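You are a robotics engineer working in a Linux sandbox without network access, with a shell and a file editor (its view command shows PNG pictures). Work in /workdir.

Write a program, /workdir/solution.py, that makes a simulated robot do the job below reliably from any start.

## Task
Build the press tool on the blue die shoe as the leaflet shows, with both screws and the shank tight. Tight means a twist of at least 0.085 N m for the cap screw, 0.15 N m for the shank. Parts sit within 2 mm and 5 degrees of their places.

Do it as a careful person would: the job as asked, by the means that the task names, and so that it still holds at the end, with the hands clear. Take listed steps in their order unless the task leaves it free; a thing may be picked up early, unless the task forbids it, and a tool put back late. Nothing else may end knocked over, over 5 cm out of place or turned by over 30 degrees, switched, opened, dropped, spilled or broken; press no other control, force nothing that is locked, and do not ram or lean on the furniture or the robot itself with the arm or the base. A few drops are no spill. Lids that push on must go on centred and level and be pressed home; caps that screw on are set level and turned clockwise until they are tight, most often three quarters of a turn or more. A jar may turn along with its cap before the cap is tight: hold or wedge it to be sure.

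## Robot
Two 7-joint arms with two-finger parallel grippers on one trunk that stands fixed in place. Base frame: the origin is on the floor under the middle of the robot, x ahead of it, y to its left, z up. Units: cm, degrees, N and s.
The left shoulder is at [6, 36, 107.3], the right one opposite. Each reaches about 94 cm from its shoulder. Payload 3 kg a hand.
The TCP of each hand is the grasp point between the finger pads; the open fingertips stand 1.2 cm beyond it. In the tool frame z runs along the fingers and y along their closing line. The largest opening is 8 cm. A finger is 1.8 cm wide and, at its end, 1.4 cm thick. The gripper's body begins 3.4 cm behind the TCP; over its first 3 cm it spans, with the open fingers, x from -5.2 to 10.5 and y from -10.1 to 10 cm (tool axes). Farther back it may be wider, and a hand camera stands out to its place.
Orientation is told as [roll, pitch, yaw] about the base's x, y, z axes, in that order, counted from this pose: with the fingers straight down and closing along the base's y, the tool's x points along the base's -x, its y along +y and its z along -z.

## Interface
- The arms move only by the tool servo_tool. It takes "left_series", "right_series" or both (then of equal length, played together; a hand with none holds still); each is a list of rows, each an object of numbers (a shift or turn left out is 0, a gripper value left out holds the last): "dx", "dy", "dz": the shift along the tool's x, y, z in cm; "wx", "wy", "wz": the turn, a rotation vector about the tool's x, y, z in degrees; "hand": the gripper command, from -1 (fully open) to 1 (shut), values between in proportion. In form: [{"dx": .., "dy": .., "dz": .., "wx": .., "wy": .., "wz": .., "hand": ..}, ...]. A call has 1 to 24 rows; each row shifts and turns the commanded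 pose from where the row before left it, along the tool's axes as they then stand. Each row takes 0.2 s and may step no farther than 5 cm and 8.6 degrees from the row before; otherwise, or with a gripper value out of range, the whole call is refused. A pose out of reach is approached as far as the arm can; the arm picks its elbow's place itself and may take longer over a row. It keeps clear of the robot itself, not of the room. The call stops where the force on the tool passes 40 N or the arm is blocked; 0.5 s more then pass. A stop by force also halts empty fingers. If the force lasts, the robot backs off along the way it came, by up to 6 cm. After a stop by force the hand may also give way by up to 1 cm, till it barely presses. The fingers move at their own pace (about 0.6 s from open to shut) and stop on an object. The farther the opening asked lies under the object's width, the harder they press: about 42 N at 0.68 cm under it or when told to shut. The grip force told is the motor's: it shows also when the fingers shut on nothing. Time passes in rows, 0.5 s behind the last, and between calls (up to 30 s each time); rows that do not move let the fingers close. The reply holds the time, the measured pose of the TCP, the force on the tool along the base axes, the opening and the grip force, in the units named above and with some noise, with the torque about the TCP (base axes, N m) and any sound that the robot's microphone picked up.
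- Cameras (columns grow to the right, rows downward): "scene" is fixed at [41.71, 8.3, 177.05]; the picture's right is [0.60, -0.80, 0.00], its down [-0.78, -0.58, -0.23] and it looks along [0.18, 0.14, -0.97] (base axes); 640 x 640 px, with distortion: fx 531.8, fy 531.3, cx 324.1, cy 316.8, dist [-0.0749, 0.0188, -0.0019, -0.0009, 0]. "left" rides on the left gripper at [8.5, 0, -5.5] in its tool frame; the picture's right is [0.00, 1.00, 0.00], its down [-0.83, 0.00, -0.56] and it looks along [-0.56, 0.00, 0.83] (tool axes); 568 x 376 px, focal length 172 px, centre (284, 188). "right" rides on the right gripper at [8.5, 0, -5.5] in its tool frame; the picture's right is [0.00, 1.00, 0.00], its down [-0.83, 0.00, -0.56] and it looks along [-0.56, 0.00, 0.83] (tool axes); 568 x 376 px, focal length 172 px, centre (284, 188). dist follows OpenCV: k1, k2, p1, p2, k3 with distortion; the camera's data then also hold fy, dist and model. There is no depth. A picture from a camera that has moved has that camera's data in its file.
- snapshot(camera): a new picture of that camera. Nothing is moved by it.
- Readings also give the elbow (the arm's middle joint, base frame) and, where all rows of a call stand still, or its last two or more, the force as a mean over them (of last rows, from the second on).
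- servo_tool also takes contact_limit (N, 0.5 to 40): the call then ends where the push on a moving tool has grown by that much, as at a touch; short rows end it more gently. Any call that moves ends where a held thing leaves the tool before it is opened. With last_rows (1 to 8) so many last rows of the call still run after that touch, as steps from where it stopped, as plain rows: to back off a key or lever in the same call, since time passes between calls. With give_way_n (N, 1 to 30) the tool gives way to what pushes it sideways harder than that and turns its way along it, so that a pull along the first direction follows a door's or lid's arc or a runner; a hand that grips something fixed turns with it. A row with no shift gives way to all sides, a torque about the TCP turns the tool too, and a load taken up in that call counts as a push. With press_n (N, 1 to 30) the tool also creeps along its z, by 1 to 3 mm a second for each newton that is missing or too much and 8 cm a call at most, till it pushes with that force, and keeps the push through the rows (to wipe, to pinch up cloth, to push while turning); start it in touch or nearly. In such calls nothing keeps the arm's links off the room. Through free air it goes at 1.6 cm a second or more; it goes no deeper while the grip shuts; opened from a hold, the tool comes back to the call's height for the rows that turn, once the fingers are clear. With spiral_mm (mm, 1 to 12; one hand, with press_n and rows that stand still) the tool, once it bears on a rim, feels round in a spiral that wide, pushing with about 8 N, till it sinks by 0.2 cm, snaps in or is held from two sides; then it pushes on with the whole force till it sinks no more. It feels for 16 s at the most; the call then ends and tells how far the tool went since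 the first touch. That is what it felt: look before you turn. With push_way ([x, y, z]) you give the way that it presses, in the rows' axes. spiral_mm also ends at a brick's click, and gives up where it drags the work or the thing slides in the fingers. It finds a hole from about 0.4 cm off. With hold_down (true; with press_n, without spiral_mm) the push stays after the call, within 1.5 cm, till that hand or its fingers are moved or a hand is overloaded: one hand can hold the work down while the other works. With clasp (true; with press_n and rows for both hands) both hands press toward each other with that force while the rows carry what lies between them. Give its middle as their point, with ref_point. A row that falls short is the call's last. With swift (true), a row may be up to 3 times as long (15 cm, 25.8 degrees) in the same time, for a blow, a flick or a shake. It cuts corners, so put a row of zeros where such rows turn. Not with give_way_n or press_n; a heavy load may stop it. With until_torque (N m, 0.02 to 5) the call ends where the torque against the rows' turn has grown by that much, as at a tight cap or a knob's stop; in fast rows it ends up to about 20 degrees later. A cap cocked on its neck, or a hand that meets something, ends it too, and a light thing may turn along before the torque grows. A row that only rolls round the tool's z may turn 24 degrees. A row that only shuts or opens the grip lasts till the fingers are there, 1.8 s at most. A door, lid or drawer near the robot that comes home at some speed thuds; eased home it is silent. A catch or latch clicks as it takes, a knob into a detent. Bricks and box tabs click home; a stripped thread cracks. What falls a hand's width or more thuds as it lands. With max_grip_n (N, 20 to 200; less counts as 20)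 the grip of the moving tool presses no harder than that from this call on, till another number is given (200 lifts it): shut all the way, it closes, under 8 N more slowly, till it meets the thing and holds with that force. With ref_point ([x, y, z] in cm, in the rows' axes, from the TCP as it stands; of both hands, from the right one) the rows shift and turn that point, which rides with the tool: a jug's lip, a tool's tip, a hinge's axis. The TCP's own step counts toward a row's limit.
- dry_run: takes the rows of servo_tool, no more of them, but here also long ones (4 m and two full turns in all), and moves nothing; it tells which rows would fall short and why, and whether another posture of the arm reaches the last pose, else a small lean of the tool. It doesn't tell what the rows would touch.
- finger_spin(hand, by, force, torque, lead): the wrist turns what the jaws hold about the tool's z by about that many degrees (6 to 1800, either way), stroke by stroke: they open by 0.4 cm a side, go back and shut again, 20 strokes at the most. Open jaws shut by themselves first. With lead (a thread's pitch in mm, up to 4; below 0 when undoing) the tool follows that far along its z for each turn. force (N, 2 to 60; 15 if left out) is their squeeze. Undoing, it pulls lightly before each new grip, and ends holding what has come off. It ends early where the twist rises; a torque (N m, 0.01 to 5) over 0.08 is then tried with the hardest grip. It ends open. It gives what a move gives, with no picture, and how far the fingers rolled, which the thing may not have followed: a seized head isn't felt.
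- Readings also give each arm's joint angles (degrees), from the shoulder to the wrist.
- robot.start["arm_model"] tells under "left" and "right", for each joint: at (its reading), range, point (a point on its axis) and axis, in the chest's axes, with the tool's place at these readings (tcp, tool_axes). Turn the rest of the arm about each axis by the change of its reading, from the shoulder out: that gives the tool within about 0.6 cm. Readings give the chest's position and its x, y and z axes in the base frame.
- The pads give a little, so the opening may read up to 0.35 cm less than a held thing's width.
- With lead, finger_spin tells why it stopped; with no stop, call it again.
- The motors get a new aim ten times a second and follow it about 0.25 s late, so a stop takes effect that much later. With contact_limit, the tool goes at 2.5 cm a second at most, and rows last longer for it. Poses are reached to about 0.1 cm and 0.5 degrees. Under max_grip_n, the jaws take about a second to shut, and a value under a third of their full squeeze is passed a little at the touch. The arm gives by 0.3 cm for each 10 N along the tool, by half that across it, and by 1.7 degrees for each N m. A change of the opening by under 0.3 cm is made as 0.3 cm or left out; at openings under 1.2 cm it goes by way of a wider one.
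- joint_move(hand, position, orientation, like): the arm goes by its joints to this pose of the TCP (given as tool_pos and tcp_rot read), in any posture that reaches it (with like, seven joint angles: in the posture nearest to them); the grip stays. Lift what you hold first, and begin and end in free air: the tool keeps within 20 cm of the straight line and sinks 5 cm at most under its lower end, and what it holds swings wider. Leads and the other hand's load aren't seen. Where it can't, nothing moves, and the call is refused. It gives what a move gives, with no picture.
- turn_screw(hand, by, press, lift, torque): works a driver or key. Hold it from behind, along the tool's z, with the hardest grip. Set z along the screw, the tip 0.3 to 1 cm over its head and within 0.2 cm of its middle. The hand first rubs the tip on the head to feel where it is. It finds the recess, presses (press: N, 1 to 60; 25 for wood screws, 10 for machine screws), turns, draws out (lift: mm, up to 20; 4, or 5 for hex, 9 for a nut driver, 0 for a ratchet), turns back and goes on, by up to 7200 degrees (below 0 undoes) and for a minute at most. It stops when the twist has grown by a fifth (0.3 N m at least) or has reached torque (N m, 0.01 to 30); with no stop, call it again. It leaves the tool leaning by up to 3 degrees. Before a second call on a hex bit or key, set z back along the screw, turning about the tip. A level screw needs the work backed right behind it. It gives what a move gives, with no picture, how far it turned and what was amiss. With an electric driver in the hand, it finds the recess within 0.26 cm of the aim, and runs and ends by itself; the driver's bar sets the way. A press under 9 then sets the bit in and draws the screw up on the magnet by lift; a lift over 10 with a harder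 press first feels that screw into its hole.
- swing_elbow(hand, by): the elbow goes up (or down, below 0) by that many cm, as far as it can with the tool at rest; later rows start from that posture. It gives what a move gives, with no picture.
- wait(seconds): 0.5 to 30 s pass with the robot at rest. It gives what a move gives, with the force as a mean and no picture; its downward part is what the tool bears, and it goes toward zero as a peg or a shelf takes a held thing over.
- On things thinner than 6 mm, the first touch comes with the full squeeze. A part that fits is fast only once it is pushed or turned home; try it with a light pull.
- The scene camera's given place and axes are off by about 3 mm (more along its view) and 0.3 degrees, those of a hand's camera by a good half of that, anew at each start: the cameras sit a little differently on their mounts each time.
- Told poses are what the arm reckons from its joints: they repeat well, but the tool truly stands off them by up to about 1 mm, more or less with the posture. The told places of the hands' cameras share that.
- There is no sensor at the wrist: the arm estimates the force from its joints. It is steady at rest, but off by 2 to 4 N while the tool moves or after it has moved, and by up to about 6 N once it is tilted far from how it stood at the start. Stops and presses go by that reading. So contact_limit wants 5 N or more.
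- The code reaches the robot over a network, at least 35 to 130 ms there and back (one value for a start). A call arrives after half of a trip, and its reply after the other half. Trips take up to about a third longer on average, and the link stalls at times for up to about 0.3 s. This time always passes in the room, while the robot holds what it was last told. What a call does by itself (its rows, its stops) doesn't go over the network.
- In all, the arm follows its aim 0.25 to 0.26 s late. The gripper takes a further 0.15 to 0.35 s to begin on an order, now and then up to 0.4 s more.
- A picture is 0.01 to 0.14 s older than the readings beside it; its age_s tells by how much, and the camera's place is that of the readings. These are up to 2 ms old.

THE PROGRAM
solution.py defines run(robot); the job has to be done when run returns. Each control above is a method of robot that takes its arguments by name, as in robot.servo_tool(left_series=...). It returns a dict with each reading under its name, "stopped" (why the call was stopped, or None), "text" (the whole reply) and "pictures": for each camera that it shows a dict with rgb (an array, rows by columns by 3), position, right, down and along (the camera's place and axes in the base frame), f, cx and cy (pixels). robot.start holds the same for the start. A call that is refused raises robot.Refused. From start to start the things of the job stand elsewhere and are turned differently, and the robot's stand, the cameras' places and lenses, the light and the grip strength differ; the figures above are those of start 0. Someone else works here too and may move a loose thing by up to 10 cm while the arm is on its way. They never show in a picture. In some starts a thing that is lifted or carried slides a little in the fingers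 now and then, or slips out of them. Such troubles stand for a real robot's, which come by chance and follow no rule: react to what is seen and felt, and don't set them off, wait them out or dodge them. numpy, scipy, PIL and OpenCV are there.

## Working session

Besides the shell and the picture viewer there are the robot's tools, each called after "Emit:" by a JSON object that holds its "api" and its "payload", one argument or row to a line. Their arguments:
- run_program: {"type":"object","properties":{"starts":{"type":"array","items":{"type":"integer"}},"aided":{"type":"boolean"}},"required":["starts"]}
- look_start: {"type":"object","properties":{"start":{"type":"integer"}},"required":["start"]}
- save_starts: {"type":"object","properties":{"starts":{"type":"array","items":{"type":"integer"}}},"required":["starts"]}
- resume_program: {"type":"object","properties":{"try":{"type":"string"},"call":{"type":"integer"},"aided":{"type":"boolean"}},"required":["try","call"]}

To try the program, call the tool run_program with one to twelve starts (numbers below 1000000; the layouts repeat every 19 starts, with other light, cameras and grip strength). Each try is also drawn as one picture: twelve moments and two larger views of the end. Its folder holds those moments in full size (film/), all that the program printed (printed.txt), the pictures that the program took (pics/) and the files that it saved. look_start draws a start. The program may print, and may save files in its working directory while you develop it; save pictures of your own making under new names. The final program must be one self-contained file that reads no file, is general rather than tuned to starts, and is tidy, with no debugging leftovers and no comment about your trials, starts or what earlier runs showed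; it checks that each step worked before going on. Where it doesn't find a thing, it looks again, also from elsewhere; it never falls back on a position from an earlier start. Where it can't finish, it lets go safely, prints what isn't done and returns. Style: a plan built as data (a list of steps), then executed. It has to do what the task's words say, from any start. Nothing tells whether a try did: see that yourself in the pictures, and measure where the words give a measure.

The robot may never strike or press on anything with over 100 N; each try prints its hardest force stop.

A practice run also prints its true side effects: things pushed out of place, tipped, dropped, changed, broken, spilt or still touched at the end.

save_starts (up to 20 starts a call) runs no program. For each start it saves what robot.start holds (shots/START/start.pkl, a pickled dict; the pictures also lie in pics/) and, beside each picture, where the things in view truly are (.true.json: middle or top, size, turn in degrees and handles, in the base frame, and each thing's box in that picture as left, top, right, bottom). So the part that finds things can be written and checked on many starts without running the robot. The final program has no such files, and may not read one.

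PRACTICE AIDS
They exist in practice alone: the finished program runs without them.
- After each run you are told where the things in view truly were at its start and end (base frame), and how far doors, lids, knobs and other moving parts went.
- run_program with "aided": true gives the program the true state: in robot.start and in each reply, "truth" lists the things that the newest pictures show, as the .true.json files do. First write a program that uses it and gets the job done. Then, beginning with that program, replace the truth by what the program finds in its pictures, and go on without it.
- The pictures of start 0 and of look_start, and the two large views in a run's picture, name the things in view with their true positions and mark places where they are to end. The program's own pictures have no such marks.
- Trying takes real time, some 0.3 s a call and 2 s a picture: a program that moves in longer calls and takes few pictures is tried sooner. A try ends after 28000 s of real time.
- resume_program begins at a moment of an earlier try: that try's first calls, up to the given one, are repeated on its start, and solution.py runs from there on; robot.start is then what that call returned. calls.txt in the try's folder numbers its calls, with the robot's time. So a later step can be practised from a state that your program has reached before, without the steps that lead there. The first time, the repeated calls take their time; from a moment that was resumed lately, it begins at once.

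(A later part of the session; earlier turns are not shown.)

```bash
cd /workdir && cat src/c_vision.py src/d_locate.py
```

```text
# ---------------------------------------------------------------------------------------- seeing

# The edges of a finger that its camera sees: two ends (tool frame, y from the pad's face), number of points.
FINGER_EDGES = [((0.87, 0.927, 0.7), (0.87, 0.927, -0.45), 10), ((0.87, 1.44, 0.7), (0.87, 1.44, -0.45), 10),
                ((0.885, 0.98, 0.925), (0.885, 1.32, 0.925), 4), ((0.885, 0.2, 0.895), (0.885, 0.8, 0.895), 6),
                ((0.904, 1.696, -0.83), (0.995, 2.438, -2.092), 10), ((1.03, 2.527, -2.55), (1.03, 2.527, -3.1), 6),
                ((-0.867, 0.25, -0.58), (-0.867, 0.8, -0.58), 6)]


def finger_boxes(opening):
    """The fingers as (lowest corner, highest corner) in the tool frame."""
    half = opening / 2
    boxes = [((-0.9, half, -0.7), (0.9, half + 1.45, 1.2)), ((-1.0, half + 0.8, -1.6), (1.0, half + 2.2, -0.7)),
             ((-1.1, half + 1.1, -3.5), (1.1, half + 2.65, -1.6))]
    return boxes + [((a[0], -b[1], a[2]), (b[0], -a[1], b[2])) for a, b in boxes]


def box_points(low, high, spacing=99.0):
    axes = [np.linspace(a, b, 2 + int((b - a) / spacing)) for a, b in zip(low, high)]
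    return np.stack(np.meshgrid(*axes), -1).reshape(-1, 3)


def finger_outline(opening):
    return joined([line(*[(x, side * (opening / 2 + y), z) for x, y, z in (a, b)], count)
                   for a, b, count in FINGER_EDGES for side in (-1, 1)])


def sample(image, pixels, how=cv2.INTER_LINEAR):
    if not pixels.size:
        return np.zeros(pixels.shape[:-1] + image.shape[2:], image.dtype)
    rows = np.clip(pixels, -99, 9999).astype(np.float32).reshape(-1, pixels.shape[-2], 2)
    values = [cv2.remap(image, rows[begin:begin + 30000], None, how) for begin in range(0, len(rows), 30000)]
    return np.concatenate(values).reshape(pixels.shape[:-1] + image.shape[2:])


class View:
    """A picture with its camera. A hand's picture also knows the tool's pose and opening."""

    def __init__(self, picture, hand=None):
        self.rgb = np.asarray(picture["rgb"])[..., :3].astype(np.float32)
        u, _, v = np.linalg.svd(np.array([picture[k] for k in ("right", "down", "along")], float).T)
        self.camera = self.told = Pose(np.array(picture["position"], float), u @ v)
        self.focal = np.array([picture["f"], picture.get("fy", picture["f"])], float)
        self.centre = np.array([picture["cx"], picture["cy"]], float) - 0.5
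        self.dist = np.array(picture.get("dist", np.zeros(5)), float)
        self.hsv = cv2.cvtColor(cv2.GaussianBlur(self.rgb, (0, 0), 0.7) / 255, cv2.COLOR_RGB2HSV)
        self.free = np.zeros(self.rgb.shape[:2], np.uint8)
        self.free[3:-3, 3:-3] = 1
        if hand:
            self.tool, self.opening = hand.pose, hand.opening
            self.told = self.tool @ hand.camera_in_tool
            self.remount(hand.mount)
            for low, high in finger_boxes(self.opening) + [((-2, -30, -9), (2, 30, -3.7))]:
                self.cover(self.tool.out(box_points(low, high)))

    def remount(self, mount):
        self.camera = self.told @ Pose(mount[:3], turn(mount[3:]))

    def cover(self, points, mask=None):
        """Leaves what lies behind the hull of these points out of a mask, or out of all measuring."""
        mask = self.free if mask is None else mask
        hull = cv2.convexHull(np.round(self.project(points)).astype(np.int32))
        cv2.fillConvexPoly(mask, hull, 0)
        cv2.polylines(mask, [hull], True, 0, 3)

    def project(self, points):
        q = self.camera.into(points)
        xy = q[..., :2] / np.maximum(q[..., 2:], 0.3)
        if self.dist.any():
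            k1, k2, p1, p2, k3 = self.dist
            x, y = xy[..., 0], xy[..., 1]
            r = np.minimum(x * x + y * y, 2.0)
            gain = 1 + k1 * r + k2 * r ** 2 + k3 * r ** 3
            xy = np.stack([x * gain + 2 * p1 * x * y + p2 * (r + 2 * x * x),
                           y * gain + 2 * p2 * x * y + p1 * (r + 2 * y * y)], -1)
        return xy * self.focal + self.centre

    def at_height(self, pixels, z):
        flat = ((np.asarray(pixels, float) - self.centre) / self.focal).reshape(-1, 1, 2)
        flat = cv2.undistortPoints(flat, np.eye(3), self.dist).reshape(-1, 2)
        rays = np.c_[flat, np.ones(len(flat))] @ self.camera.axes.T
        return self.camera.pos + rays * (z - self.camera.pos[2]) / np.minimum(rays[:, 2:], -1e-3)

    def scale(self, point):
        """Pixels to the cm at a point."""
        return self.focal[0] / max(self.camera.into(point)[2], 1.0)

    def shows(self, points):
        return sample(self.free, self.project(points), cv2.INTER_NEAREST) > 0

    def mask(self, colour):
        hue, sat, value = np.moveaxis(self.hsv, -1, 0)
        green = (hue > 105) & (hue < 185) & (sat > 0.22)
        light = np.median(value[green]) if green.any() else 0.3
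        grey = ~green & (sat < 0.28) & ~((hue > 195) & (hue < 235) & (sat > 0.22))
        rules = {"green": lambda: green,
                 "grey": lambda: grey,
                 "white": lambda: grey & (value > 1.4 * light),
                 "blue": lambda: (hue > 190) & (hue < 240) & (sat > 0.16),
                 "yellow": lambda: (hue > 39) & (hue < 62) & (sat > 0.5),
                 "brass": lambda: (hue > 35) & (hue < 85) & (sat > 0.38),
                 "orange": lambda: (hue > 13) & (hue < 30) & (sat > 0.68),
                 "red": lambda: ((hue < 16) | (hue > 340)) & (sat > 0.38)}
        return (rules[colour]() & (self.free > 0)).astype(np.float32)

    def share(self, colour, points):
        """The share of these points that has the colour, of those that show."""
        seen = points[self.shows(points)]
        return float(sample(self.mask(colour), self.project(seen)).mean()) if len(seen) else 0.0

    def normals(self, points, tangents):
        pixels = self.project(points)
        along = unit(self.project(points + 0.01 * tangents) - pixels)
        return pixels, along, along[:, ::-1] * [-1, 1]

    def edges(self, points, tangents, reach, masked=True):
        """For each model point the nearest strong edge across it: pixel, normal and weight."""
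        pixels, along, across = self.normals(points, tangents)
        steps = np.arange(-reach - 1.5, reach + 1.51, 0.5)
        grid = pixels[:, None] + steps[None, :, None] * across[:, None]
        profile = sum(sample(self.rgb, grid + k * along[:, None], cv2.INTER_CUBIC) for k in (-1, 0, 1)) / 3
        slope = np.linalg.norm(profile[:, 3:] - profile[:, :-3], axis=2)
        steps = (steps[3:] + steps[:-3]) / 2
        peaks = (slope[:, 1:-1] >= slope[:, 2:]) & (slope[:, 1:-1] >= slope[:, :-2])
        best = 1 + np.argmax((slope * np.exp(-0.5 * (steps / reach) ** 2))[:, 1:-1] * peaks, 1)
        a, b, c = (slope[np.arange(len(best)), best + k] for k in (-1, 0, 1))
        good = (b >= a) & (b >= c) & (b > 6) & (self.shows(points) | (not masked))
        offset = good * (steps[best] + 0.25 * (a - c) / np.minimum(a - 2 * b + c, -1e-3))
        return pixels + offset[:, None] * across, across, good * np.minimum(b / 25, 1)


def seen_outline(view, kind, pose, others=()):
    """The part's edges in the base frame, without those that other things hide."""
    points, tangents = outline(kind, pose.into(view.camera.pos))
    points, shows = pose.out(points), np.ones(len(points), bool)
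    for other in others:
        shows &= ~other.hides(points, view.camera.pos)
    return points[shows], tangents[shows] @ pose.axes.T


def edge_score(view, points, tangents, shifts):
    """How well an outline lies on the picture's edges, for each of the shifts."""
    smooth = cv2.GaussianBlur(view.rgb, (0, 0), 0.8)
    pixels = view.project(points[None] + shifts[:, None])
    across = view.normals(points, tangents)[2].astype(np.float32)
    slope = sum(sample(cv2.Sobel(smooth, -1, 1 - k, k, scale=1 / 8), pixels) * across[None, :, k, None]
                for k in (0, 1))
    strength = np.linalg.norm(slope, axis=2)
    shows = sample(view.free, pixels, cv2.INTER_NEAREST)
    return np.where(shows, strength / (strength + 7), 0.25).mean(1)


def search(view, kind, pose, spread, turns=(0,), others=(), frame=None):
    """Lays the part's outline on the picture's edges, by shifts across and turns about the z of frame."""
    frame = frame or Pose(pose.pos)
    steps = np.linspace(-spread, spread, 2 * int(np.clip(spread * view.scale(frame.pos) / 1.2, 2, 16)) + 1)
    shifts = np.stack(np.meshgrid(steps, steps, [0.0]), -1).reshape(-1, 3) @ frame.axes.T
    found = [(0.0, pose)]
    for angle in turns:
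        trial = frame @ upright(0, 0, 0, angle) @ frame.inverse() @ pose
        points, tangents = seen_outline(view, kind, trial, others)
        if len(points) >= 6:
            score = edge_score(view, points, tangents, shifts)
            found.append((score.max(), trial.shifted(shifts[score.argmax()])))
    return max(found, key=lambda entry: entry[0])[1]


def refine(views, kind, pose, slack, start=None, others=(), frame=None):
    """Fits a part's pose to the edges in the views; gives it with the share of edges that agree.

    slack tells how far it may be from pose: three shifts and three turns, along and about the
    axes of frame.
    """
    frame = frame or Pose(pose.out([0, 0, kind.height]))
    slack = np.asarray(slack, float)
    free = slack > 0
    inside = frame.inverse() @ pose

    def posed(x):
        change = np.zeros(6)
        change[free] = x
        return frame @ Pose(change[:3], turn(change[3:])) @ inside

    def misses(x):
        trial = posed(x)
        return np.concatenate([((view.project(trial.out(points)) - pixels) * across).sum(1)
                               for view, points, pixels, across, _ in found])

    first = frame.inverse() @ (start or pose) @ inside.inverse()
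    x = np.r_[first.pos, turn_of(first.axes)][free]
    zoom = max(view.scale(corner) for view in views for corner in pose.out(skin(kind)[[0, -1]])) / 25
    for reach in (6.0, 3.0, 2.0, 1.5)[int(zoom < 1):]:
        found = []
        for view in views:
            points, tangents = seen_outline(view, kind, posed(x), others)
            keep = view.shows(points)
            if keep.sum() >= 6:
                found.append((view, posed(x).into(points[keep]), *view.edges(points[keep], tangents[keep], reach)))
        if not found:
            return pose, 0.0
        weight = np.concatenate([entry[-1] for entry in found])
        for _ in range(4):
            miss = misses(x)
            slopes = np.stack([(misses(x + step) - miss) / 1e-3 for step in 1e-3 * np.eye(len(x))], 1)
            trust = slopes.T * (weight / (1 + (miss / (reach / 4)) ** 2))
            prior = 1 / slack[free] ** 2
            x = x - np.linalg.solve(trust @ slopes + np.diag(prior), trust @ miss + prior * x)
    return posed(x), float(np.mean((np.abs(misses(x)) < 1.0) & (weight > 0.3)))


class Chart:
    """A grid over the bench, on which pictures are laid as if seen from straight above."""

    def __init__(self, low=(36, -62), high=(112, 72), cell=0.33):
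        self.cell = cell
        self.xy = np.stack(np.meshgrid(*[np.arange(a, b, cell) for a, b in zip(low, high)]), -1)

    def points(self, z):
        return np.dstack([self.xy, np.full(self.xy.shape[:2], z)])

    def paint(self, views, colour, z):
        """For each cell, in how many views it has the colour and in how many it shows."""
        pixels = [view.project(self.points(z)) for view in views]
        return (sum(sample(view.mask(colour), at) for view, at in zip(views, pixels)),
                sum(sample(view.free.astype(np.float32), at) for view, at in zip(views, pixels)))

    def matches(self, image, pattern, size, yaws, apart, most):
        """The best places and turns for pattern(x, y), a function that gives weights."""
        steps = np.arange(-int(size / self.cell), int(size / self.cell) + 1) * self.cell
        x, y = np.meshgrid(steps, steps)
        scores = np.array([cv2.filter2D(image, -1, pattern(x * c + y * s, y * c - x * s).astype(np.float32),
                                        borderType=cv2.BORDER_CONSTANT) for c, s, _ in map(heading, yaws)])
        best = scores.max(0)
        for _ in range(most):
            cell = np.unravel_index(best.argmax(), best.shape)
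            yield float(best[cell]), upright(*self.xy[cell], TABLE, yaws[scores[:, cell[0], cell[1]].argmax()])
            best[np.linalg.norm(self.xy - self.xy[cell], axis=-1) < apart] = -1


def find_boxes(views, kind, foot, chart, most=3):
    """Poses of level box-shaped parts of this kind with their foot at that height, best first."""
    def pattern(x, y):
        beyond = np.maximum(np.abs(x) - kind.box[0] / 2, np.abs(y) - kind.box[1] / 2)
        inner, rim = beyond < 0, (beyond > 0.3) & (beyond < 2)
        return inner / inner.sum() - rim / rim.sum()

    coloured, shown = chart.paint(views, kind.colour, foot + kind.height)
    found = []
    for match, pose in chart.matches(coloured / np.maximum(shown, 1), pattern, kind.box[0] / 2 + 4,
                                     np.arange(-180, 0, 5), kind.box[1], most):
        if match > 0.4:
            pose = pose.shifted((foot - TABLE) * UP)
            body = pose.out(skin(kind))
            view = max(views, key=lambda v: v.shows(body).mean() ** 3 / np.linalg.norm(v.camera.pos - pose.pos))
            pose = search(view, kind, pose, 1.3, np.arange(-6, 7, 1.5))
            pose, support = refine([view], kind, pose, (1, 1, 0.3, 0, 0, 5))
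            if support > 0.5:
                found.append((match + support, Pose(np.r_[pose.pos[:2], foot], pose.axes)))
    return [pose for _, pose in sorted(found, key=lambda entry: -entry[0])]


def find_blobs(views, kind):
    """Where patches of a small part's colour and size put its foot on the bench, surest first."""
    low, high, radius = kind.drums[-1]
    votes = []
    for view in views:
        mask = cv2.morphologyEx(view.mask(kind.colour).astype(np.uint8), cv2.MORPH_CLOSE, np.ones((3, 3)))
        count, labels, stats, middles = cv2.connectedComponentsWithStats(mask)
        green = view.mask("green")
        for label in range(1, count):
            area = stats[label, cv2.CC_STAT_AREA]
            spot = view.at_height(middles[label], TABLE + 0.4 * low + 0.6 * high)[0]
            size = area * unit(view.camera.into(spot))[2] / view.scale(spot) ** 2 / (2 * radius * (high - low))
            if area > 8 and 0.25 < size < 1.9 and 36 < spot[0] < 104 and abs(spot[1]) < 66:
                away = cv2.distanceTransform((labels != label).astype(np.uint8), cv2.DIST_L2, 3)
                on_bench = green[(away > 2) & (away < 3 + 0.8 * view.scale(spot))].mean()
                steepness = unit(view.camera.pos - spot)[2]
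                votes.append((spot[:2], (on_bench + 0.02) * min(size, 1) * steepness ** 2))
    found = []
    while votes:
        lead = max(votes, key=lambda vote: vote[1])[0]
        spots, weights = zip(*[vote for vote in votes if np.linalg.norm(vote[0] - lead) < 1.8])
        votes = [vote for vote in votes if np.linalg.norm(vote[0] - lead) >= 1.8]
        found.append((sum(weights), upright(*np.average(spots, 0, weights), TABLE)))
    return [pose for weight, pose in sorted(found, key=lambda entry: -entry[0]) if weight > 0.15]


LEAFLET_WIDTH, LEAFLET_SLOPE = 42.0, np.array([0.0, 14.0, 26.6])


def find_leaflets(views, chart):
    """The middle of the lower edge of each leaflet; its y points to where the leaflet leans."""
    def pattern(x, y):
        sheet = (np.abs(x) < LEAFLET_WIDTH / 2) & (y > 0) & (y < 2)
        rim = (np.abs(x) < LEAFLET_WIDTH / 2 + 4) & (y > -2) & (y < 2) & ~sheet
        return rim / rim.sum() - sheet / sheet.sum()

    green, shown = chart.paint(views, "green", TABLE)
    found = []
    for match, pose in chart.matches(np.minimum(green, 1), pattern, 26, np.arange(-135, -44, 2), 25, 4):
        beside = pose.out([(side * (LEAFLET_WIDTH / 2 + 3), y, 0) for side in (-1, 1) for y in (1, 2, 3)])
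        sheet = pose.out([(x, 2, 0) for x in range(-18, 19, 3)])
        if match > 0.7 and max(view.share("green", beside) - view.share("green", sheet) for view in views) > 0.6:
            found.append(pose)
    return found


def leaflet_skin(pose):
    return pose.out([LEAFLET_SLOPE * up + [x, 0, 0] for up in np.linspace(0, 1, 16)
                     for x in np.linspace(-LEAFLET_WIDTH / 2, LEAFLET_WIDTH / 2, 22)])



# ------------------------------------------------------------- finding a part that has gone astray

class Evidence:
    """What speaks for a part of one kind in a picture: its colour, and edges of no known thing."""

    def __init__(self, view, kind, others):
        self.view, self.kind, self.others = view, kind, others
        unexplained = view.free.copy()
        for other in others:
            if other.kind.box:
                points, tangents = seen_outline(view, other.kind, other.pose)
                dashes = view.project(np.stack([points - 0.35 * tangents, points + 0.35 * tangents], 1))
                cv2.polylines(unexplained, np.round(dashes[view.shows(points)]).astype(np.int32), False, 0, 3)
            elif view.shows(other.pose.out(skin(other.kind))).any():
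                view.cover(other.pose.out(skin(other.kind)), unexplained)
        smooth = cv2.GaussianBlur(view.rgb, (0, 0), 0.7)
        dx, dy = (cv2.Sobel(smooth, -1, 1 - k, k, scale=1 / 8) for k in (0, 1))
        xx, xy, yy = (dx * dx).sum(2), (dx * dy).sum(2), (dy * dy).sum(2)
        self.field = np.dstack([yy - xx, -2 * xy]) * (unexplained / (xx + yy + 25))[..., None]
        self.colour = view.mask(kind.colour)

    def rate(self, middles, axes, blur, thinning):
        """A score for each pose, given by the part's middle and its axes."""
        view, kind = self.view, self.kind
        field = cv2.GaussianBlur(self.field, (0, 0), blur) * (1 + blur / 2)
        eyes = unit(view.camera.pos - middles)
        rise = np.round(np.degrees(np.arcsin((eyes * axes[:, :, 2]).sum(1).clip(-1, 1))) / 15) * 15
        if kind.box:
            rise[:] = 90
        else:
            side = unit(np.cross(axes[:, :, 2], eyes))
            axes = np.stack([np.cross(side, axes[:, :, 2]), side, axes[:, :, 2]], 2)
        middle, scores = kind.height / 2 * UP, np.zeros(len(middles))
        for angle in np.unique(rise):
            def pixels(points):
                return view.project(middles[group, None] + (points - middle) @ axes[group].transpose(0, 2, 1))

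            group = rise == angle
            points, tangents = (part[::thinning] for part in outline(kind, middle + 20 * heading(angle)[[0, 2, 1]]))
            at = pixels(points)
            x, y = np.moveaxis(unit(pixels(points + 0.05 * tangents) - at), -1, 0)
            edges = (sample(field, at) * np.dstack([x * x - y * y, 2 * x * y])).sum(2).mean(1)
            scores[group] = edges + 0.3 * sample(self.colour, pixels(core(kind))).mean(1)
        return scores

    def rate_closely(self, pose):
        """The edge strength along each bit of the part's outline that shows."""
        points, tangents = seen_outline(self.view, self.kind, pose, self.others)
        at, along, _ = self.view.normals(points, tangents)
        x, y = along.T
        return (sample(self.field, at) * np.c_[x * x - y * y, 2 * x * y]).sum(1)[self.view.shows(points)]


def has_room(kind, middles, axes, others):
    """Which of the poses keep a part out of the bench and out of other things."""
    points = (middles[:, None] + (core(kind) - kind.height / 2 * UP) @ axes.transpose(0, 2, 1)).reshape(-1, 3)
    blocked = points[:, 2] < TABLE
    for other in others:
        blocked |= other.contains(points)
    return ~blocked.reshape(len(middles), -1).any(1)


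def likely_poses(evidences, kind, near, spread, top, others, count=5):
    """Scatters poses about a point and lets them climb to where they suit the pictures best."""
    def rate(middles, axes, blur, thinning):
        return sum(evidence.rate(middles, axes, blur, thinning) for evidence in evidences) * has_room(
            kind, middles, axes, others)

    dice = np.random.default_rng(0)
    low = TABLE + min(kind.height, kind.width) / 2 - 0.3
    middles = dice.uniform([*(near[:2] - spread), low], [*(near[:2] + spread), top], (1000000, 3))
    chance = 0.15 + np.exp((low - middles[:, 2]) / 2.5)
    for evidence in evidences:
        pixels = evidence.view.project(middles).reshape(1000, -1, 2)
        busy = cv2.dilate(np.linalg.norm(evidence.field, axis=2), None,
                          iterations=int(2 + kind.width / 2 * evidence.view.scale(near)))
        chance *= sample(np.where(evidence.view.free, 0.02 + evidence.colour * busy, 0.15).astype(np.float32) - 0.15,
                         pixels).ravel() + 0.15
    middles = middles[dice.choice(len(middles), 40000, p=chance / chance.sum())]
    tips = dice.choice([0] if kind.box else [0, 180, 90, 90, 90, 90, 90, 90, 70, 110, 50, 130], len(middles))
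    axes = Rotation.from_euler("yz", np.c_[tips, dice.uniform(0, 360, len(tips))], degrees=True).as_matrix()
    scores = rate(middles, axes, 2.0, 3)
    for keep, tries, size, rounds in ((800, 8, 0.4, 3), (150, 16, 0.25, 5), (30, 40, 0.12, 6)):
        best = np.argsort(-scores)
        cells = np.round(np.c_[middles, 2 * axes[:, :, 0 if kind.box else 2]][best])
        best = best[np.sort(np.unique(cells, axis=0, return_index=True)[1])][:keep]
        middles, axes = middles[best], axes[best]
        for _ in range(rounds):
            steps = dice.normal(0, size, (len(best), tries, 6)) * np.linspace(0, 1.5, tries)[:, None]
            swings = Rotation.from_rotvec(steps[..., 3:].reshape(-1, 3) / max(kind.height, *kind.box, 3) * 2)
            middles = (middles[:, None] + steps[..., :3]).reshape(-1, 3)
            axes = swings.as_matrix() @ np.repeat(axes, tries, 0)
            scores = rate(middles, axes, 4 * size, 1 + int(size / 0.2))
            winners = scores.reshape(-1, tries).argmax(1) + tries * np.arange(len(best))
            middles, axes, scores = middles[winners], axes[winners], scores[winners]
    poses = []
    for _ in range(count):
        best = scores.argmax()
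        poses.append(Pose(middles[best] - kind.height / 2 * axes[best, :, 2], axes[best]))
        scores[np.linalg.norm(np.c_[middles - middles[best], axes[:, :, 2] - axes[best, :, 2]], axis=1) < 0.8] = -9
    return poses


def come_to_rest(kind, pose, others):
    """The poses like this one in which the part would rest on the level face under it."""
    middle = pose.out(kind.height / 2 * UP)
    floor = max([other.top for other in others if other.kind.box and other.top < middle[2]
                 and other.contains(np.array([[*middle[:2], other.middle[2]]]))[0]], default=TABLE)
    spot = np.r_[middle[:2], floor]
    if kind.box:
        poses = [resting(kind, spot, pose.yaw)]
    elif abs(pose.tilt - 90) < 45:
        poses = [resting(kind, spot, bearing(way * pose.axes[:, 2]), lying_tilt(kind)) for way in (1, -1)]
    else:
        poses = [resting(kind, spot, 0, tilt) for tilt in (0, 180)]
    return poses[:1] if kind.reversible else poses


def locate(views, kind, near, spread, others, guesses=()):
    """The poses, however turned, that the views may show a part in, with their scores, best first."""
    others = [other for other in others if np.abs(other.pose.pos - near)[:2].max() < spread + 14]
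    evidences = [Evidence(view, kind, others) for view in views]
    top = max([other.top for other in others if other.built or other.kind.box] + [TABLE + 1.5])
    free = [refine(views, kind, pose, (0.3, 0.3, 0.3, 4, 4, 4), others=others)[0] for pose in
            likely_poses(evidences, kind, near, spread, top + max(kind.height, kind.width) / 2 + 0.3, others)]
    supported = [rest for pose in free for rest in come_to_rest(kind, pose, others)]
    supported += [guess for guess in guesses if np.abs(guess.pos - near)[:2].max() < spread]
    supported = [refine(views, kind, pose, (0.2, 0.2, 0, 0, 0, 5 * bool(kind.box or pose.tilt)), others=others)[0]
                 for pose in supported]
    found = []
    for pose in free + supported:
        strengths = np.concatenate([evidence.rate_closely(pose) for evidence in evidences])
        colour = np.mean([view.share(kind.colour, pose.out(core(kind))) for view in views])
        found.append((strengths.sum() / (len(strengths) + 15) + 0.3 * colour + 0.08 * (pose in supported), pose))
    return sorted(found, key=lambda entry: -entry[0])


def find_slide(views, kind, held):
    """A part's pose in the tool frame: held, unless all the views show plainly that it has slid."""
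    def support(pose):
        return np.array([refine([view], kind, view.tool @ pose, (0.03, 0.03, 0.03, 0.3, 0.3, 0), frame=view.tool)[1]
                         for view in views])

    sideways = np.arange(-2.4, 2.5, 0.15) if kind.box else [0]
    aside, drop, swing = map(np.ravel, np.meshgrid(sideways, np.arange(-0.9, 2.4, 0.1), np.arange(-24, 25, 1 + bool(kind.box))))
    down = -views[-1].tool.axes[2]
    swings = Rotation.from_rotvec(np.outer(swing, [0, 1, 0]), degrees=True).as_matrix()
    middles = swings @ held.out(kind.height / 2 * UP) + np.c_[aside, drop] @ [np.cross([0, 1, 0], down), down]
    axes = swings @ held.axes
    scores = np.min([Evidence(view, kind, ()).rate(view.tool.out(middles), view.tool.axes @ axes, 1.0, 1)
                     for view in views], 0)
    change = np.linalg.norm([2 * aside, drop, swing / 2], axis=0)
    best = np.argmax(scores - 0.02 * change)
    slid = Pose(middles[best] - kind.height / 2 * axes[best, :, 2], axes[best])
    find_slide.info = (aside[best], drop[best], swing[best], scores[best], scores[change < 0.15].max(), *support(slid), *support(held))
    if scores[best] > scores[change < 0.15].max() + 0.05 and np.mean(support(slid) - support(held)) > 0.05:
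        return slid
    return held
```

```bash
cd /workdir && cat src/e_arm.py src/f_bench.py
```

```text
# ---------------------------------------------------------------------------------------- moving

# The hand without its fingers, as (lowest corner, highest corner) in the tool frame.
HAND_BOXES = [((-2.0, -10.2, -6), (2.0, 10.2, -3.4)), ((-3.2, -10.4, -10.5), (3.2, 10.4, -6)),
              ((-5.25, -1.7, -8.5), (-2.9, 1.7, -4.4)), ((7.0, -1.3, -8), (10.6, 1.3, -4.7)),
              ((2, -0.6, -10), (7, 0.6, -7))]
WIDEST = 8.0
NOTCH = 6    # the turn between two readings of the torque


def hand_clearance(tool, opening, points, wrist):
    """How near the fingers, and the rest of the hand and wrist, come to the points and the bench."""
    def gap(boxes, near):
        low, high = np.array(boxes).transpose(1, 0, 2)[:, :, None]
        local = tool.into(near)
        return np.linalg.norm(np.maximum(np.maximum(low - local, local - high), 0), axis=2).min(initial=9.0)

    def lowest(boxes):
        return tool.pos[2] + (np.array(boxes) * tool.axes[2]).min(1).sum(1).min()

    fingers = finger_boxes(opening)
    balls = [(tool.out([0, 0, -12]), 5.0), (tool.out([0, 0, -17]), 6.0), (wrist, 7.0)]
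    return gap(fingers, points[points[:, 2] > lowest(fingers) - 0.05]) * (lowest(fingers) > TABLE), min(
        gap(HAND_BOXES, points), lowest(HAND_BOXES) - TABLE,
        *[np.linalg.norm(points - middle, axis=1).min(initial=middle[2] - TABLE) - radius for middle, radius in balls])


class Hand:
    """One arm with its gripper and camera."""

    def __init__(self, robot, side):
        self.robot, self.side = robot, side
        self.sign = 1 if side == "left" else -1
        self.reply = robot.start
        model = robot.start["arm_model"][side]
        joints = np.array(model["point"], float)
        self.shoulder = joints[1] + robot.start["chest position"]
        self.arm_length = np.linalg.norm(joints[3] - joints[1]) + np.linalg.norm(joints[4] - joints[3])
        to_tool, last_axis = np.array(model["tcp"]) - joints[5], np.array(model["axis"][6])
        self.wrist_back = abs(to_tool @ last_axis)
        self.wrist_aside = np.linalg.norm(np.cross(to_tool, last_axis))
        self.aim = self.pose
        self.camera_in_tool = self.pose.inverse() @ View(robot.start["pictures"][side]).told
        self.mount = np.zeros(6)

    def read(self, name):
        return np.array(self.reply[f"{self.side}_{name}"], float)

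    @property
    def pose(self):
        turned = Rotation.from_euler("xyz", self.read("tcp_rot"), degrees=True).as_matrix()
        return Pose(self.read("tool_pos"), turned @ FINGERS_DOWN)

    @property
    def opening(self):
        return float(self.read("grip_width"))

    def wrist(self, tool):
        """Where the wrist is when it lies as near to the shoulder as it can."""
        toward = unit(tool.into(self.shoulder) * [1, 1, 0])
        return tool.out(self.wrist_aside * toward - self.wrist_back * UP)

    def spare_reach(self, tool):
        return self.arm_length - np.linalg.norm(self.wrist(tool) - self.shoulder)

    def within_reach(self, tool, spare=0.8):
        """The pose, drawn level toward the shoulder as far as the arm needs it."""
        for _ in range(3):
            tool = tool.shifted(max(spare - self.spare_reach(tool), 0) * unit((self.shoulder - tool.pos) * [1, 1, 0]))
        return tool

    def easy_yaw(self, point):
        """The yaw at which the last joint is in the middle of its range."""
        return bearing(point - self.shoulder) - 55 * self.sign

    def yaw_of(self, tool):
        easy = self.easy_yaw(tool.pos)
        return easy + wrap(bearing(tool.axes[:, 1]) - 90 - easy)

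    def way(self, start, end, step, swing=8.0):
        """Poses along a straight line, turning the way that the last joint allows."""
        yaws = self.yaw_of(start), self.yaw_of(end)
        first, last = turn([0, 0, -yaws[0]]) @ start.axes, turn([0, 0, -yaws[1]]) @ end.axes
        tip = turn_of(first.T @ last)
        count = int(np.ceil(max(np.linalg.norm(end.pos - start.pos) / step,
                                (abs(yaws[1] - yaws[0]) + np.linalg.norm(tip)) / swing, 1)))
        return [Pose(start.pos + t * (end.pos - start.pos),
                     turn([0, 0, yaws[0] + t * (yaws[1] - yaws[0])]) @ first @ turn(t * tip))
                for t in np.arange(1, count + 1) / count]

    def series(self, poses, opening=None):
        """The rows that lead from the aim through the poses."""
        changes = [a.inverse() @ b for a, b in zip([self.aim] + poses, poses)]
        grip = {} if opening is None else {"hand": float(np.clip(1 - 2 * opening / WIDEST, -1, 1))}
        return {f"{self.side}_series": [
            dict(zip(("dx", "dy", "dz", "wx", "wy", "wz"), np.round([*change.pos, *turn_of(change.axes)], 5).tolist()),
                 **grip) for change in changes]}

    def follow(self, poses, opening=None, **options):
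        """Plays the poses as rows; gives the reason of a stop, if any."""
        for begin in range(0, len(poses), 24):
            self.reply = self.robot.servo_tool(**self.series(poses[begin:begin + 24], opening), **options)
            self.aim = self.pose if self.reply["stopped"] else poses[begin:begin + 24][-1]
            if self.reply["stopped"]:
                return self.reply["stopped"]
        return None

    def reaches(self, goals):
        """Whether the arm could go to the goals in turn, coming to each from above."""
        poses = [self.aim]
        for goal in goals:
            above = self.within_reach(goal.shifted(10 * UP), 0.3)
            poses += self.way(poses[-1], above, 99, 110) + [goal, above]
        return "fall short" not in self.robot.dry_run(**self.series(poses[1:-1]))["text"]

    def move(self, *goals, step=4.0, opening=None, point=(0, 0, 0)):
        """Goes through free air, and learns by how much the arm misses its aim at that tool point."""
        poses = [self.aim]
        for goal in goals:
            poses += poses[1:][-1:] + [self.within_reach(pose, 0.2) for pose in self.way(poses[-1], goal, step)]
        poses[-1:] = self.way(poses[-2], poses[-1], 1.5, 4.0) + poses[-1:]
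        stopped = self.follow(poses[1:], opening)
        if stopped or np.linalg.norm(self.pose.pos - self.aim.pos) > 1.2:
            self.aim = self.pose
            raise Trouble(f"the {self.side} arm did not get there: {(stopped or 'it fell short').split(';')[0]}")
        axes = self.aim.axes @ turn(0.25 * turn_of(self.aim.axes.T @ self.pose.axes))
        self.aim = Pose(0.4 * self.aim.out(point) + 0.6 * self.pose.out(point) - axes @ point, axes)

    def settle(self, goal):
        """Creeps level till the readings agree with the goal."""
        for _ in range(6):
            miss, twist = (goal.pos - self.pose.pos) * [1, 1, 0], turn_of(goal.axes @ self.pose.axes.T) * UP
            if np.linalg.norm(miss) < 0.03 and abs(twist[2]) < 0.35:
                break
            self.follow([Pose(self.aim.pos + 0.8 * miss, turn(0.8 * twist) @ self.aim.axes)])

    def back_off(self, by, step=0.7):
        """Draws back from where it has pressed or turned, and takes its aim from where it comes to rest."""
        self.follow(self.way(self.aim, self.aim.shifted(by), step))
        self.aim = self.pose

    def feel(self, *goals, limit=7.0, step=0.3):
        """Goes slowly by the goals till the push has grown by limit; tells whether it touched."""
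        legs = zip((self.aim,) + goals, goals)
        return bool(self.follow([pose for leg in legs for pose in self.way(*leg, step)], contact_limit=limit))

    def roll(self, start, angle, rate=22.0):
        """Poses from start that only turn about the tool's z."""
        count = int(np.ceil(abs(angle) / rate))
        return [start @ upright(0, 0, 0, angle * k / count) for k in range(count + 1)]

    def twist(self, pivot, angle):
        """Turns clockwise about the vertical through pivot; gives the torque that resists."""
        self.follow([upright(*pivot, -angle) @ upright(*pivot).inverse() @ self.aim])
        return self.read("ft_torque")[2]

    def idle_torque(self, pivot):
        """What the torque reads while nothing resists."""
        return np.mean([self.twist(pivot, way * NOTCH) for way in (-1, -1, 1, 1) * 2])

    def wind(self, pivot, notches, torque, count):
        """Turns notch by notch till the mean of count readings is over the torque; tells whether it came to that."""
        readings = []
        for _ in range(notches):
            readings.append(self.twist(pivot, NOTCH))
            if len(readings) >= count and np.mean(readings[-count:]) > torque:
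                return True
        return False

    def fingers(self, opening):
        self.follow([self.aim] * 2, opening)

    def look(self):
        self.reply = self.robot.wait(seconds=0.5)
        return View(self.robot.snapshot(camera=self.side)["pictures"][self.side], self)

    def calibrate(self, views, shoe):
        """Finds how the camera sits on the hand from the shoe and the fingers; gives the shoe's pose."""
        def shoe_at(x, number):
            return Pose(shoe.pos + x[6:9] + x[10:].reshape(-1, 3)[number], turn([0, 0, x[9]]) @ shoe.axes)

        def misses(x):
            parts = [0.6 * x / slack]
            for number, points, on_shoe, pixels, across, weight in found:
                view = views[number]
                view.remount(x[:6])
                seen = view.project((shoe_at(x, number) if on_shoe else view.tool).out(points))
                parts.append(((seen - pixels) * across).sum(1) * weight)
            return np.concatenate(parts)

        shoe = Pose(np.r_[shoe.pos[:2], TABLE], shoe.axes)
        shoes = [refine([view], SHOE, shoe, (1, 1, 0.3, 0, 0, 3), search(view, SHOE, shoe, 1.3, range(-3, 4)))[0]
                 for view in views]
        slack = np.array([0.18, 0.18, 0.22] + [0.15] * 3 + [1, 1, 0.06, 2] + [0.03] * 3 * len(views))
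        x = np.r_[self.mount, np.zeros(len(slack) - 6)]
        for finger_reach in (0, 0, 3, 2, 1.5):
            found = []
            for number, (view, pose) in enumerate(zip(views, shoes)):
                view.remount(x[:6])
                points, tangents = seen_outline(view, SHOE, pose)
                found.append((number, pose.into(points), True, *view.edges(points, tangents, 2)))
                if finger_reach:
                    points, tangents = finger_outline(view.opening)
                    found.append((number, points, False, *view.edges(
                        view.tool.out(points), tangents @ view.tool.axes.T, finger_reach, masked=False)))
            x = least_squares(misses, x, loss="soft_l1", f_scale=0.3, max_nfev=10).x
            shoes = [shoe_at(x, number) for number in range(len(views))]
        if np.mean(np.abs(misses(x)) < 0.7) < 0.8:
            raise Trouble(f"the pictures of the {self.side} camera do not agree")
        self.mount = x[:6]
        return Pose(np.r_[shoes[0].pos[:2], TABLE], shoes[0].axes)

# ------------------------------------------------------------------------------ knowing the bench

PLATE_REST = TABLE + 1.4
TALLEST = TABLE + 13.2
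HIGH = TABLE + 29.0


class Bench:
    """What stands where, and how the hands get about between it."""

    def __init__(self, robot):
        self.robot = robot
        self.hands = [Hand(robot, "left"), Hand(robot, "right")]
        self.chart = Chart()
        self.things = []
        self.leaflets = []
        self.shoe = None
        self.load = None    # the grasp of what a hand holds
        self.bare = None    # for each cell of the chart, how far the bare bench reaches around it

    def loose(self, kind):
        return [thing for thing in self.things if thing.kind is kind and not thing.built]

    def built(self, kind):
        return [thing for thing in self.things if thing.kind is kind and thing.built]

    def others(self, thing):
        return [other for other in self.things if other is not thing
                and np.linalg.norm(other.pose.pos - thing.pose.pos) < 25]

    def shift(self, thing, pose):
        """Gives a thing a new pose, and what it holds goes along."""
        for other in self.things:
            if other.holder is thing:
                other.pose = pose @ thing.pose.inverse() @ other.pose
        thing.pose = pose

    def obstacles(self, but=()):
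        return np.vstack([thing.pose.out(skin(thing.kind)) for thing in self.things if thing not in but]
                         + [leaflet_skin(pose) for pose in self.leaflets] + [np.zeros((0, 3))])

    def overview(self, aside=0.0):
        """Pictures of the whole bench from both hands and from the scene camera."""
        views = []
        for hand in sorted(self.hands, key=lambda h: h.aim.pos[2]):
            for x in (70, 54):
                self.travel(hand, Pose(np.array([x - aside, 2 + 24 * hand.sign + aside, HIGH]), tool_axes(0)), WIDEST)
                views.append(hand.look())
        return views, View(self.robot.snapshot(camera="scene")["pictures"]["scene"])

    def survey(self, aside=0.0):
        """Finds anew all that is not built in yet."""
        views, scene = self.overview(aside)
        self.leaflets = find_leaflets(views + [scene], self.chart) or self.leaflets
        if self.shoe is None:
            for pose in find_boxes(views, SHOE, TABLE, self.chart)[:1]:
                self.shoe = Thing(SHOE, pose, built=True)
                self.things = [self.shoe] + [Thing(kind, pose @ upright(*place), True, self.shoe)
                                             for kind, place in SHOE_FIXINGS]
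        green = (self.chart.paint(views, "green", TABLE)[0] > 0.5).astype(np.uint8)
        self.bare = cv2.distanceTransform(cv2.medianBlur(green, 5), cv2.DIST_L2, 3) * self.chart.cell
        self.things = [thing for thing in self.things if thing.built]
        for pose in find_boxes(views, BLOCK, TABLE, self.chart)[:1]:
            self.add_block(views, pose)
        self.add_plates(views)
        for kind in (BUSH, SPRING):
            poses = [pose for pose in find_blobs(views + [scene], kind) if not self.taken(pose.pos)]
            self.things += [Thing(kind, pose) for pose in poses[:2 - len(self.built(kind))]]
        for pose in find_blobs(views + [scene], DRIVER)[:1]:
            view = max(views, key=lambda v: v.shows(pose.out(skin(STAND))).mean() ** 3 * v.scale(pose.pos))
            stand = Thing(STAND, search(view, STAND, pose, 2.0, range(0, 90, 3), [Thing(DRIVER, pose)]))
            self.things += [stand, Thing(DRIVER, stand.pose @ DRIVER_IN_STAND, holder=stand)]

    def taken(self, point):
        """Whether a known flat thing covers this place."""
        return any(thing.kind.box and (np.abs(thing.pose.into(point)[:2]) < np.divide(thing.kind.box, 2)).all()
                   for thing in self.things)

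    def add_block(self, views, pose):
        def stocked(block):
            return [Thing(kind, block.pose @ upright(*place), holder=block) for kind, place in BLOCK_PLACES]

        def evidence(thing):
            scores = []
            for view in near:
                points, tangents = seen_outline(view, thing.kind, thing.pose, [thing.holder])
                scores.append(edge_score(view, points, tangents, nudges).max())
            return np.mean(scores)

        near = sorted(views, key=lambda view: np.linalg.norm(view.camera.pos - pose.pos))[:2]
        nudges = np.array([(x, y, 0) for x in np.arange(-0.4, 0.5, 0.2) for y in np.arange(-0.4, 0.5, 0.2)])
        block = max((Thing(BLOCK, pose @ upright(0, 0, 0, yaw)) for yaw in (0, 180)),
                    key=lambda trial: sum(map(evidence, stocked(trial))))
        self.things.append(block)
        for kind in (PILLAR, PUNCH, SCREW, SHANK):
            stock = sorted((thing for thing in stocked(block) if thing.kind is kind), key=evidence)
            self.things += stock[len(self.built(kind)):]

    def add_plates(self, views):
        def brightness(pose):
            points = pose.out([(x, y, 1.0) for x in (-5, -2.6, 0, 2.6, 5) for y in (-1, 1)])
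            return np.median(np.concatenate([sample(view.hsv, view.project(points))[view.shows(points), 2]
                                             for view in views]))

        for kinds in ((BRIDGE,), (PUNCH_PLATE, STRIPPER)):
            kinds = [kind for kind in kinds if not self.built(kind)]
            if kinds:
                poses = [pose for pose in find_boxes(views, kinds[0], PLATE_REST, self.chart, 4)
                         if not self.taken(pose.pos)]
                self.things += [Thing(*pair) for pair in zip(kinds, sorted(poses[:len(kinds)], key=brightness))]

    def holder_for(self, kind):
        return next(iter(self.loose(STAND if kind is DRIVER else BLOCK)), None)

    def sockets(self, thing):
        """The poses of a thing in the free holes of the block or the stand that take it."""
        holder = self.holder_for(thing.kind)
        holes = [DRIVER_IN_STAND] * (thing.kind is DRIVER) + [upright(*at) for kind, at in BLOCK_PLACES if kind is thing.kind]
        return [holder.pose @ hole for hole in holes if holder and all(
            other is thing or np.linalg.norm(other.pose.pos - holder.pose.out(hole.pos)) > 1
            for other in self.loose(thing.kind))]

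    def free_spots(self, thing):
        """A few places on the bare bench near the shoe, those with the most room first."""
        spots = self.chart.points(TABLE)[::6, ::6].reshape(-1, 3)
        room = np.minimum(self.bare[::6, ::6].ravel(), KDTree(self.obstacles([thing])[:, :2]).query(spots[:, :2])[0])
        away = np.linalg.norm((spots[:, :2] - [60, self.shoe.pose.pos[1]]) * [1, 0.6], axis=1)
        merit = np.where((room > 4) & (spots[:, 0] > 44), np.minimum(room, 10) - (away / 9) ** 2, -np.inf)
        found = []
        while len(found) < 4 and np.isfinite(merit.max()):
            found.append(spots[merit.argmax()])
            merit[np.linalg.norm(spots - found[-1], axis=1) < 7] = -np.inf
        return found

    def load_of(self, hand):
        return self.load if self.load and self.load.hand is hand else None

    def headroom(self, hand, tools, floor=TABLE):
        """The least height of the TCP at which hand and load, placed like these tools, clear all things."""
        def cells(points):
            return tuple(np.clip(np.round(points[:, :2] + [0, 100]).astype(int), 0, 199).T)

        load = self.load_of(hand)
        points, heights = self.obstacles([load and load.thing]), np.full((200, 200), floor)
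        np.maximum.at(heights, cells(points), points[:, 2])
        heights = cv2.dilate(heights, cv2.getStructuringElement(cv2.MORPH_ELLIPSE, (7, 7)))
        body = np.vstack([box_points(*box, 3) for box in HAND_BOXES + finger_boxes(0) + finger_boxes(6)])
        carried = load.hold.into(skin(load.thing.kind)) if load else np.zeros((0, 3))
        needs = []
        for tool in map(hand.within_reach, tools):
            parts = np.vstack([tool.out(body), tool.out(carried) - UP, arc(hand.wrist(tool) - 6 * UP, 4, 8)[0]])
            needs.append((heights[cells(parts)] - parts[:, 2]).max() + tool.pos[2])
        return max(needs) + 1.5

    def travel(self, hand, goal, opening=None):
        """Up, over all that is or may be near the way, and down to the goal; an empty hand takes the opening."""
        start = hand.aim
        floor = TALLEST if np.linalg.norm((goal.pos - start.pos)[:2]) > 10 else TABLE
        height = max(self.headroom(hand, [start] + hand.way(start, goal, 2, 10), floor), start.pos[2], goal.pos[2])
        if start.pos[2] < height - 0.1:
            hand.move(hand.within_reach(Pose(np.r_[start.pos[:2], height], start.axes), 0.2))
        over = [Pose(np.r_[goal.pos[:2], height], goal.axes)] * bool(goal.pos[2] < height - 0.1)
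        hand.move(*over, goal, opening=None if self.load_of(hand) else opening)

    def parking(self, hand):
        """Where a hand waits: high up at its own side, the right one clear of the wall."""
        spot = (52, 56) if hand.sign > 0 else (58, self.shoe.pose.pos[1] - 40)
        return Pose(np.array([*spot, HIGH + 2]), tool_axes(0))

    def make_room(self, hand):
        other = self.hands[hand.sign > 0]
        if np.linalg.norm(other.aim.pos - self.parking(other).pos) > 3:
            self.travel(other, self.parking(other))

    def apart(self, hand, point):
        """How far a point is from where the other hand waits."""
        return hand.sign * (point[1] - self.parking(self.hands[hand.sign > 0]).pos[1])

    def hand_for(self, point):
        """A hand that reaches the point with its fingers straight down, the nearer one if both do."""
        hand = max(self.hands, key=lambda hand: (
            self.apart(hand, point) > 25, min(hand.spare_reach(Pose(point, FINGERS_DOWN)), 2.5),
            -np.linalg.norm(hand.aim.pos - point)))
        self.make_room(hand)
        return hand

    def look_around(self, hand, point, height, yaws=(-115, 0, 115)):
        """Pictures of a point from several sides, with the TCP that far over it."""
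        easy, views = hand.easy_yaw(point), []
        for yaw in sorted(yaws, reverse=hand.yaw_of(hand.aim) > easy + np.mean(yaws)):
            tool = hand.within_reach(Pose(point + height * UP, tool_axes(easy + yaw)), 1.0)
            tool.pos[2] = max(tool.pos[2], self.headroom(hand, [tool]))
            self.travel(hand, hand.within_reach(tool), WIDEST)
            views.append(hand.look())
            for sheet in map(leaflet_skin, self.leaflets):
                if views[-1].shows(sheet).any():
                    views[-1].cover(sheet[views[-1].camera.into(sheet)[:, 2] > 0.3])
        return views


# -------------------------------------------------------------------------------- choosing grips

LEANS = (0, 8, -8, 14, -14, 20, -20, 27, -27, -34, -42)
TAKING_GAP, LEAVING_GAP = 1.3, 0.7    # how much wider than a part the fingers open


@dataclass(eq=False)
class Grasp:
    hand: Hand
    thing: Thing
    hold: Pose       # the tool in the thing's frame
    tools: list      # the tool's poses where it takes the thing and at the goals
    cost: float


def holds(kind, pose, lean):
    """The ways in which a tool with this lean may sit on a part as it stands or lies, with their costs."""
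    axes = tool_axes(0, lean)
    tips = np.abs(axes[2]) @ [0.9, 0, 1.2]
    if kind.box or pose.tilt < 15:
        for x in (0, -1.5, 1.5) if kind.box else (0,):
            yield 4 * abs(x), Pose(np.array([x - 0.35 * bool(kind.box), 0, kind.grip + max(tips - 1.2, 0)]), axes)
        return
    low, high, radius = kind.drums[-1]
    waist = high - min((high - low) / 2, 1.3)
    for along in np.arange(waist, min(waist - 0.1, low + 2.5), -1.6):
        spot = pose.out(along * UP) + max(tips + 0.12 - radius, 0) * UP
        for yaw in bearing(pose.axes[:, 2]) + np.array([0, 180]):
            yield 0.5 * (waist - along), pose.inverse() @ Pose(spot, tool_axes(yaw, lean))


class Planner(Bench):
    """Chooses the hand and the grip for a thing."""

    def __init__(self, robot):
        super().__init__(robot)
        self.failed = []    # (hand, tool pose) of each stance that has not worked

    def stance_cost(self, hand, tool, opening, points):
        """How awkward a tool pose is; infinite where it is out of reach or too near to something."""
        lean = 180 - tool.tilt
        if lean > 64 or abs(tool.axes[2, 1]) > 0.5:
            return np.inf
        spare = min(hand.spare_reach(tool), hand.spare_reach(tool.shifted(8 * UP)))
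        twist = abs(hand.yaw_of(tool) - hand.easy_yaw(tool.pos))
        apart = min(self.apart(hand, tool.pos), self.apart(hand, hand.wrist(tool)))
        if spare < 0.45 or twist > 135 or apart < 23:
            return np.inf
        fingers, body = hand_clearance(tool, opening, points, hand.wrist(tool))
        if fingers < 0.08 or body < 0.4:
            return np.inf
        failures = sum(other is hand and np.linalg.norm(tried.pos - tool.pos) < 1.2
                       and np.linalg.norm(tried.axes - tool.axes) < 0.4 for other, tried in self.failed)
        return (lean / 6 + 4 * max(1.5 - spare, 0) + (twist / 90) ** 2 + 0.1 * max(34 - apart, 0)
                + 12 * max(0.6 - fingers, 0) + 4 * max(1.6 - body, 0) + 10 * failures)

    def best_stance(self, hand, thing, pose, hold, gap, points=None):
        """The cheapest tool pose that holds the thing at pose, turned any way that it may be, with its cost."""
        points = self.obstacles([thing]) if points is None else points
        points = points[np.linalg.norm(points - pose.pos, axis=1) < 32]
        tools = [pose @ upright(0, 0, 0, yaw) @ hold for yaw in thing.kind.turns]
        return min(((self.stance_cost(hand, tool, thing.kind.width + gap, points), tool) for tool in tools),
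                   key=lambda stance: stance[0])

    def cheapest_grasp(self, things, goals):
        best = Grasp(None, None, None, [], np.inf)
        obstacles = {thing: self.obstacles([thing]) for thing in things}
        starts = [(thing, pose) for thing in things for pose in thing.ways_up]
        for lean, (thing, start), hand in product(LEANS, starts, self.hands):
            for cost, hold in holds(thing.kind, start, lean):
                tools = []
                for pose, gap in [(start, TAKING_GAP)] + [(goal, LEAVING_GAP) for goal in goals]:
                    if cost + abs(lean) / 6 * (not tools) >= best.cost:
                        break
                    extra, tool = self.best_stance(hand, thing, pose, hold, gap, obstacles[thing])
                    cost, tools = cost + extra, tools + [tool]
                else:
                    best = min(best, Grasp(hand, thing, hold, tools, cost), key=lambda grasp: grasp.cost)
        return best if best.hand else None

    def plan_grasp(self, things, goals):
        """The best way to take one of the things and bring it to the goals without a new grip, or None."""
        for _ in range(8):
            grasp = self.cheapest_grasp(things, goals)
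            if not grasp or all(tool.tilt > 165 for tool in grasp.tools):
                return grasp
            self.make_room(grasp.hand)
            for count in range(1, len(grasp.tools) + 1):
                if not grasp.hand.reaches(grasp.tools[:count]):
                    self.failed.append((grasp.hand, grasp.tools[count - 1]))
                    break
            else:
                return grasp
        return None

    def resting_places(self, thing):
        """Poses on the bare bench from which a thing can be taken anew: standing, else lying handily."""
        kind, spots = thing.kind, self.free_spots(thing)
        if kind.stands:
            yield from (resting(kind, spot, yaw) for spot, yaw in product(spots, (-90, 0) if kind.box else (0,)))
        if kind.box:
            return
        if kind.stands:
            yield from (resting(kind, spot, yaw, 24) for spot, yaw in product(spots, (0, -60, 60)))
        points, lies = self.obstacles([thing]), []
        for spot, yaw in product(spots, range(0, 360, 30)):
            pose = resting(kind, spot, yaw, lying_tilt(kind))
            tool = pose @ next(holds(kind, pose, LEANS[-1]))[1]
            lies.append((min(self.stance_cost(hand, tool, WIDEST, points) for hand in self.hands), pose))
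        yield from (pose for cost, pose in sorted(lies, key=lambda lie: lie[0])[:6] if np.isfinite(cost))
```

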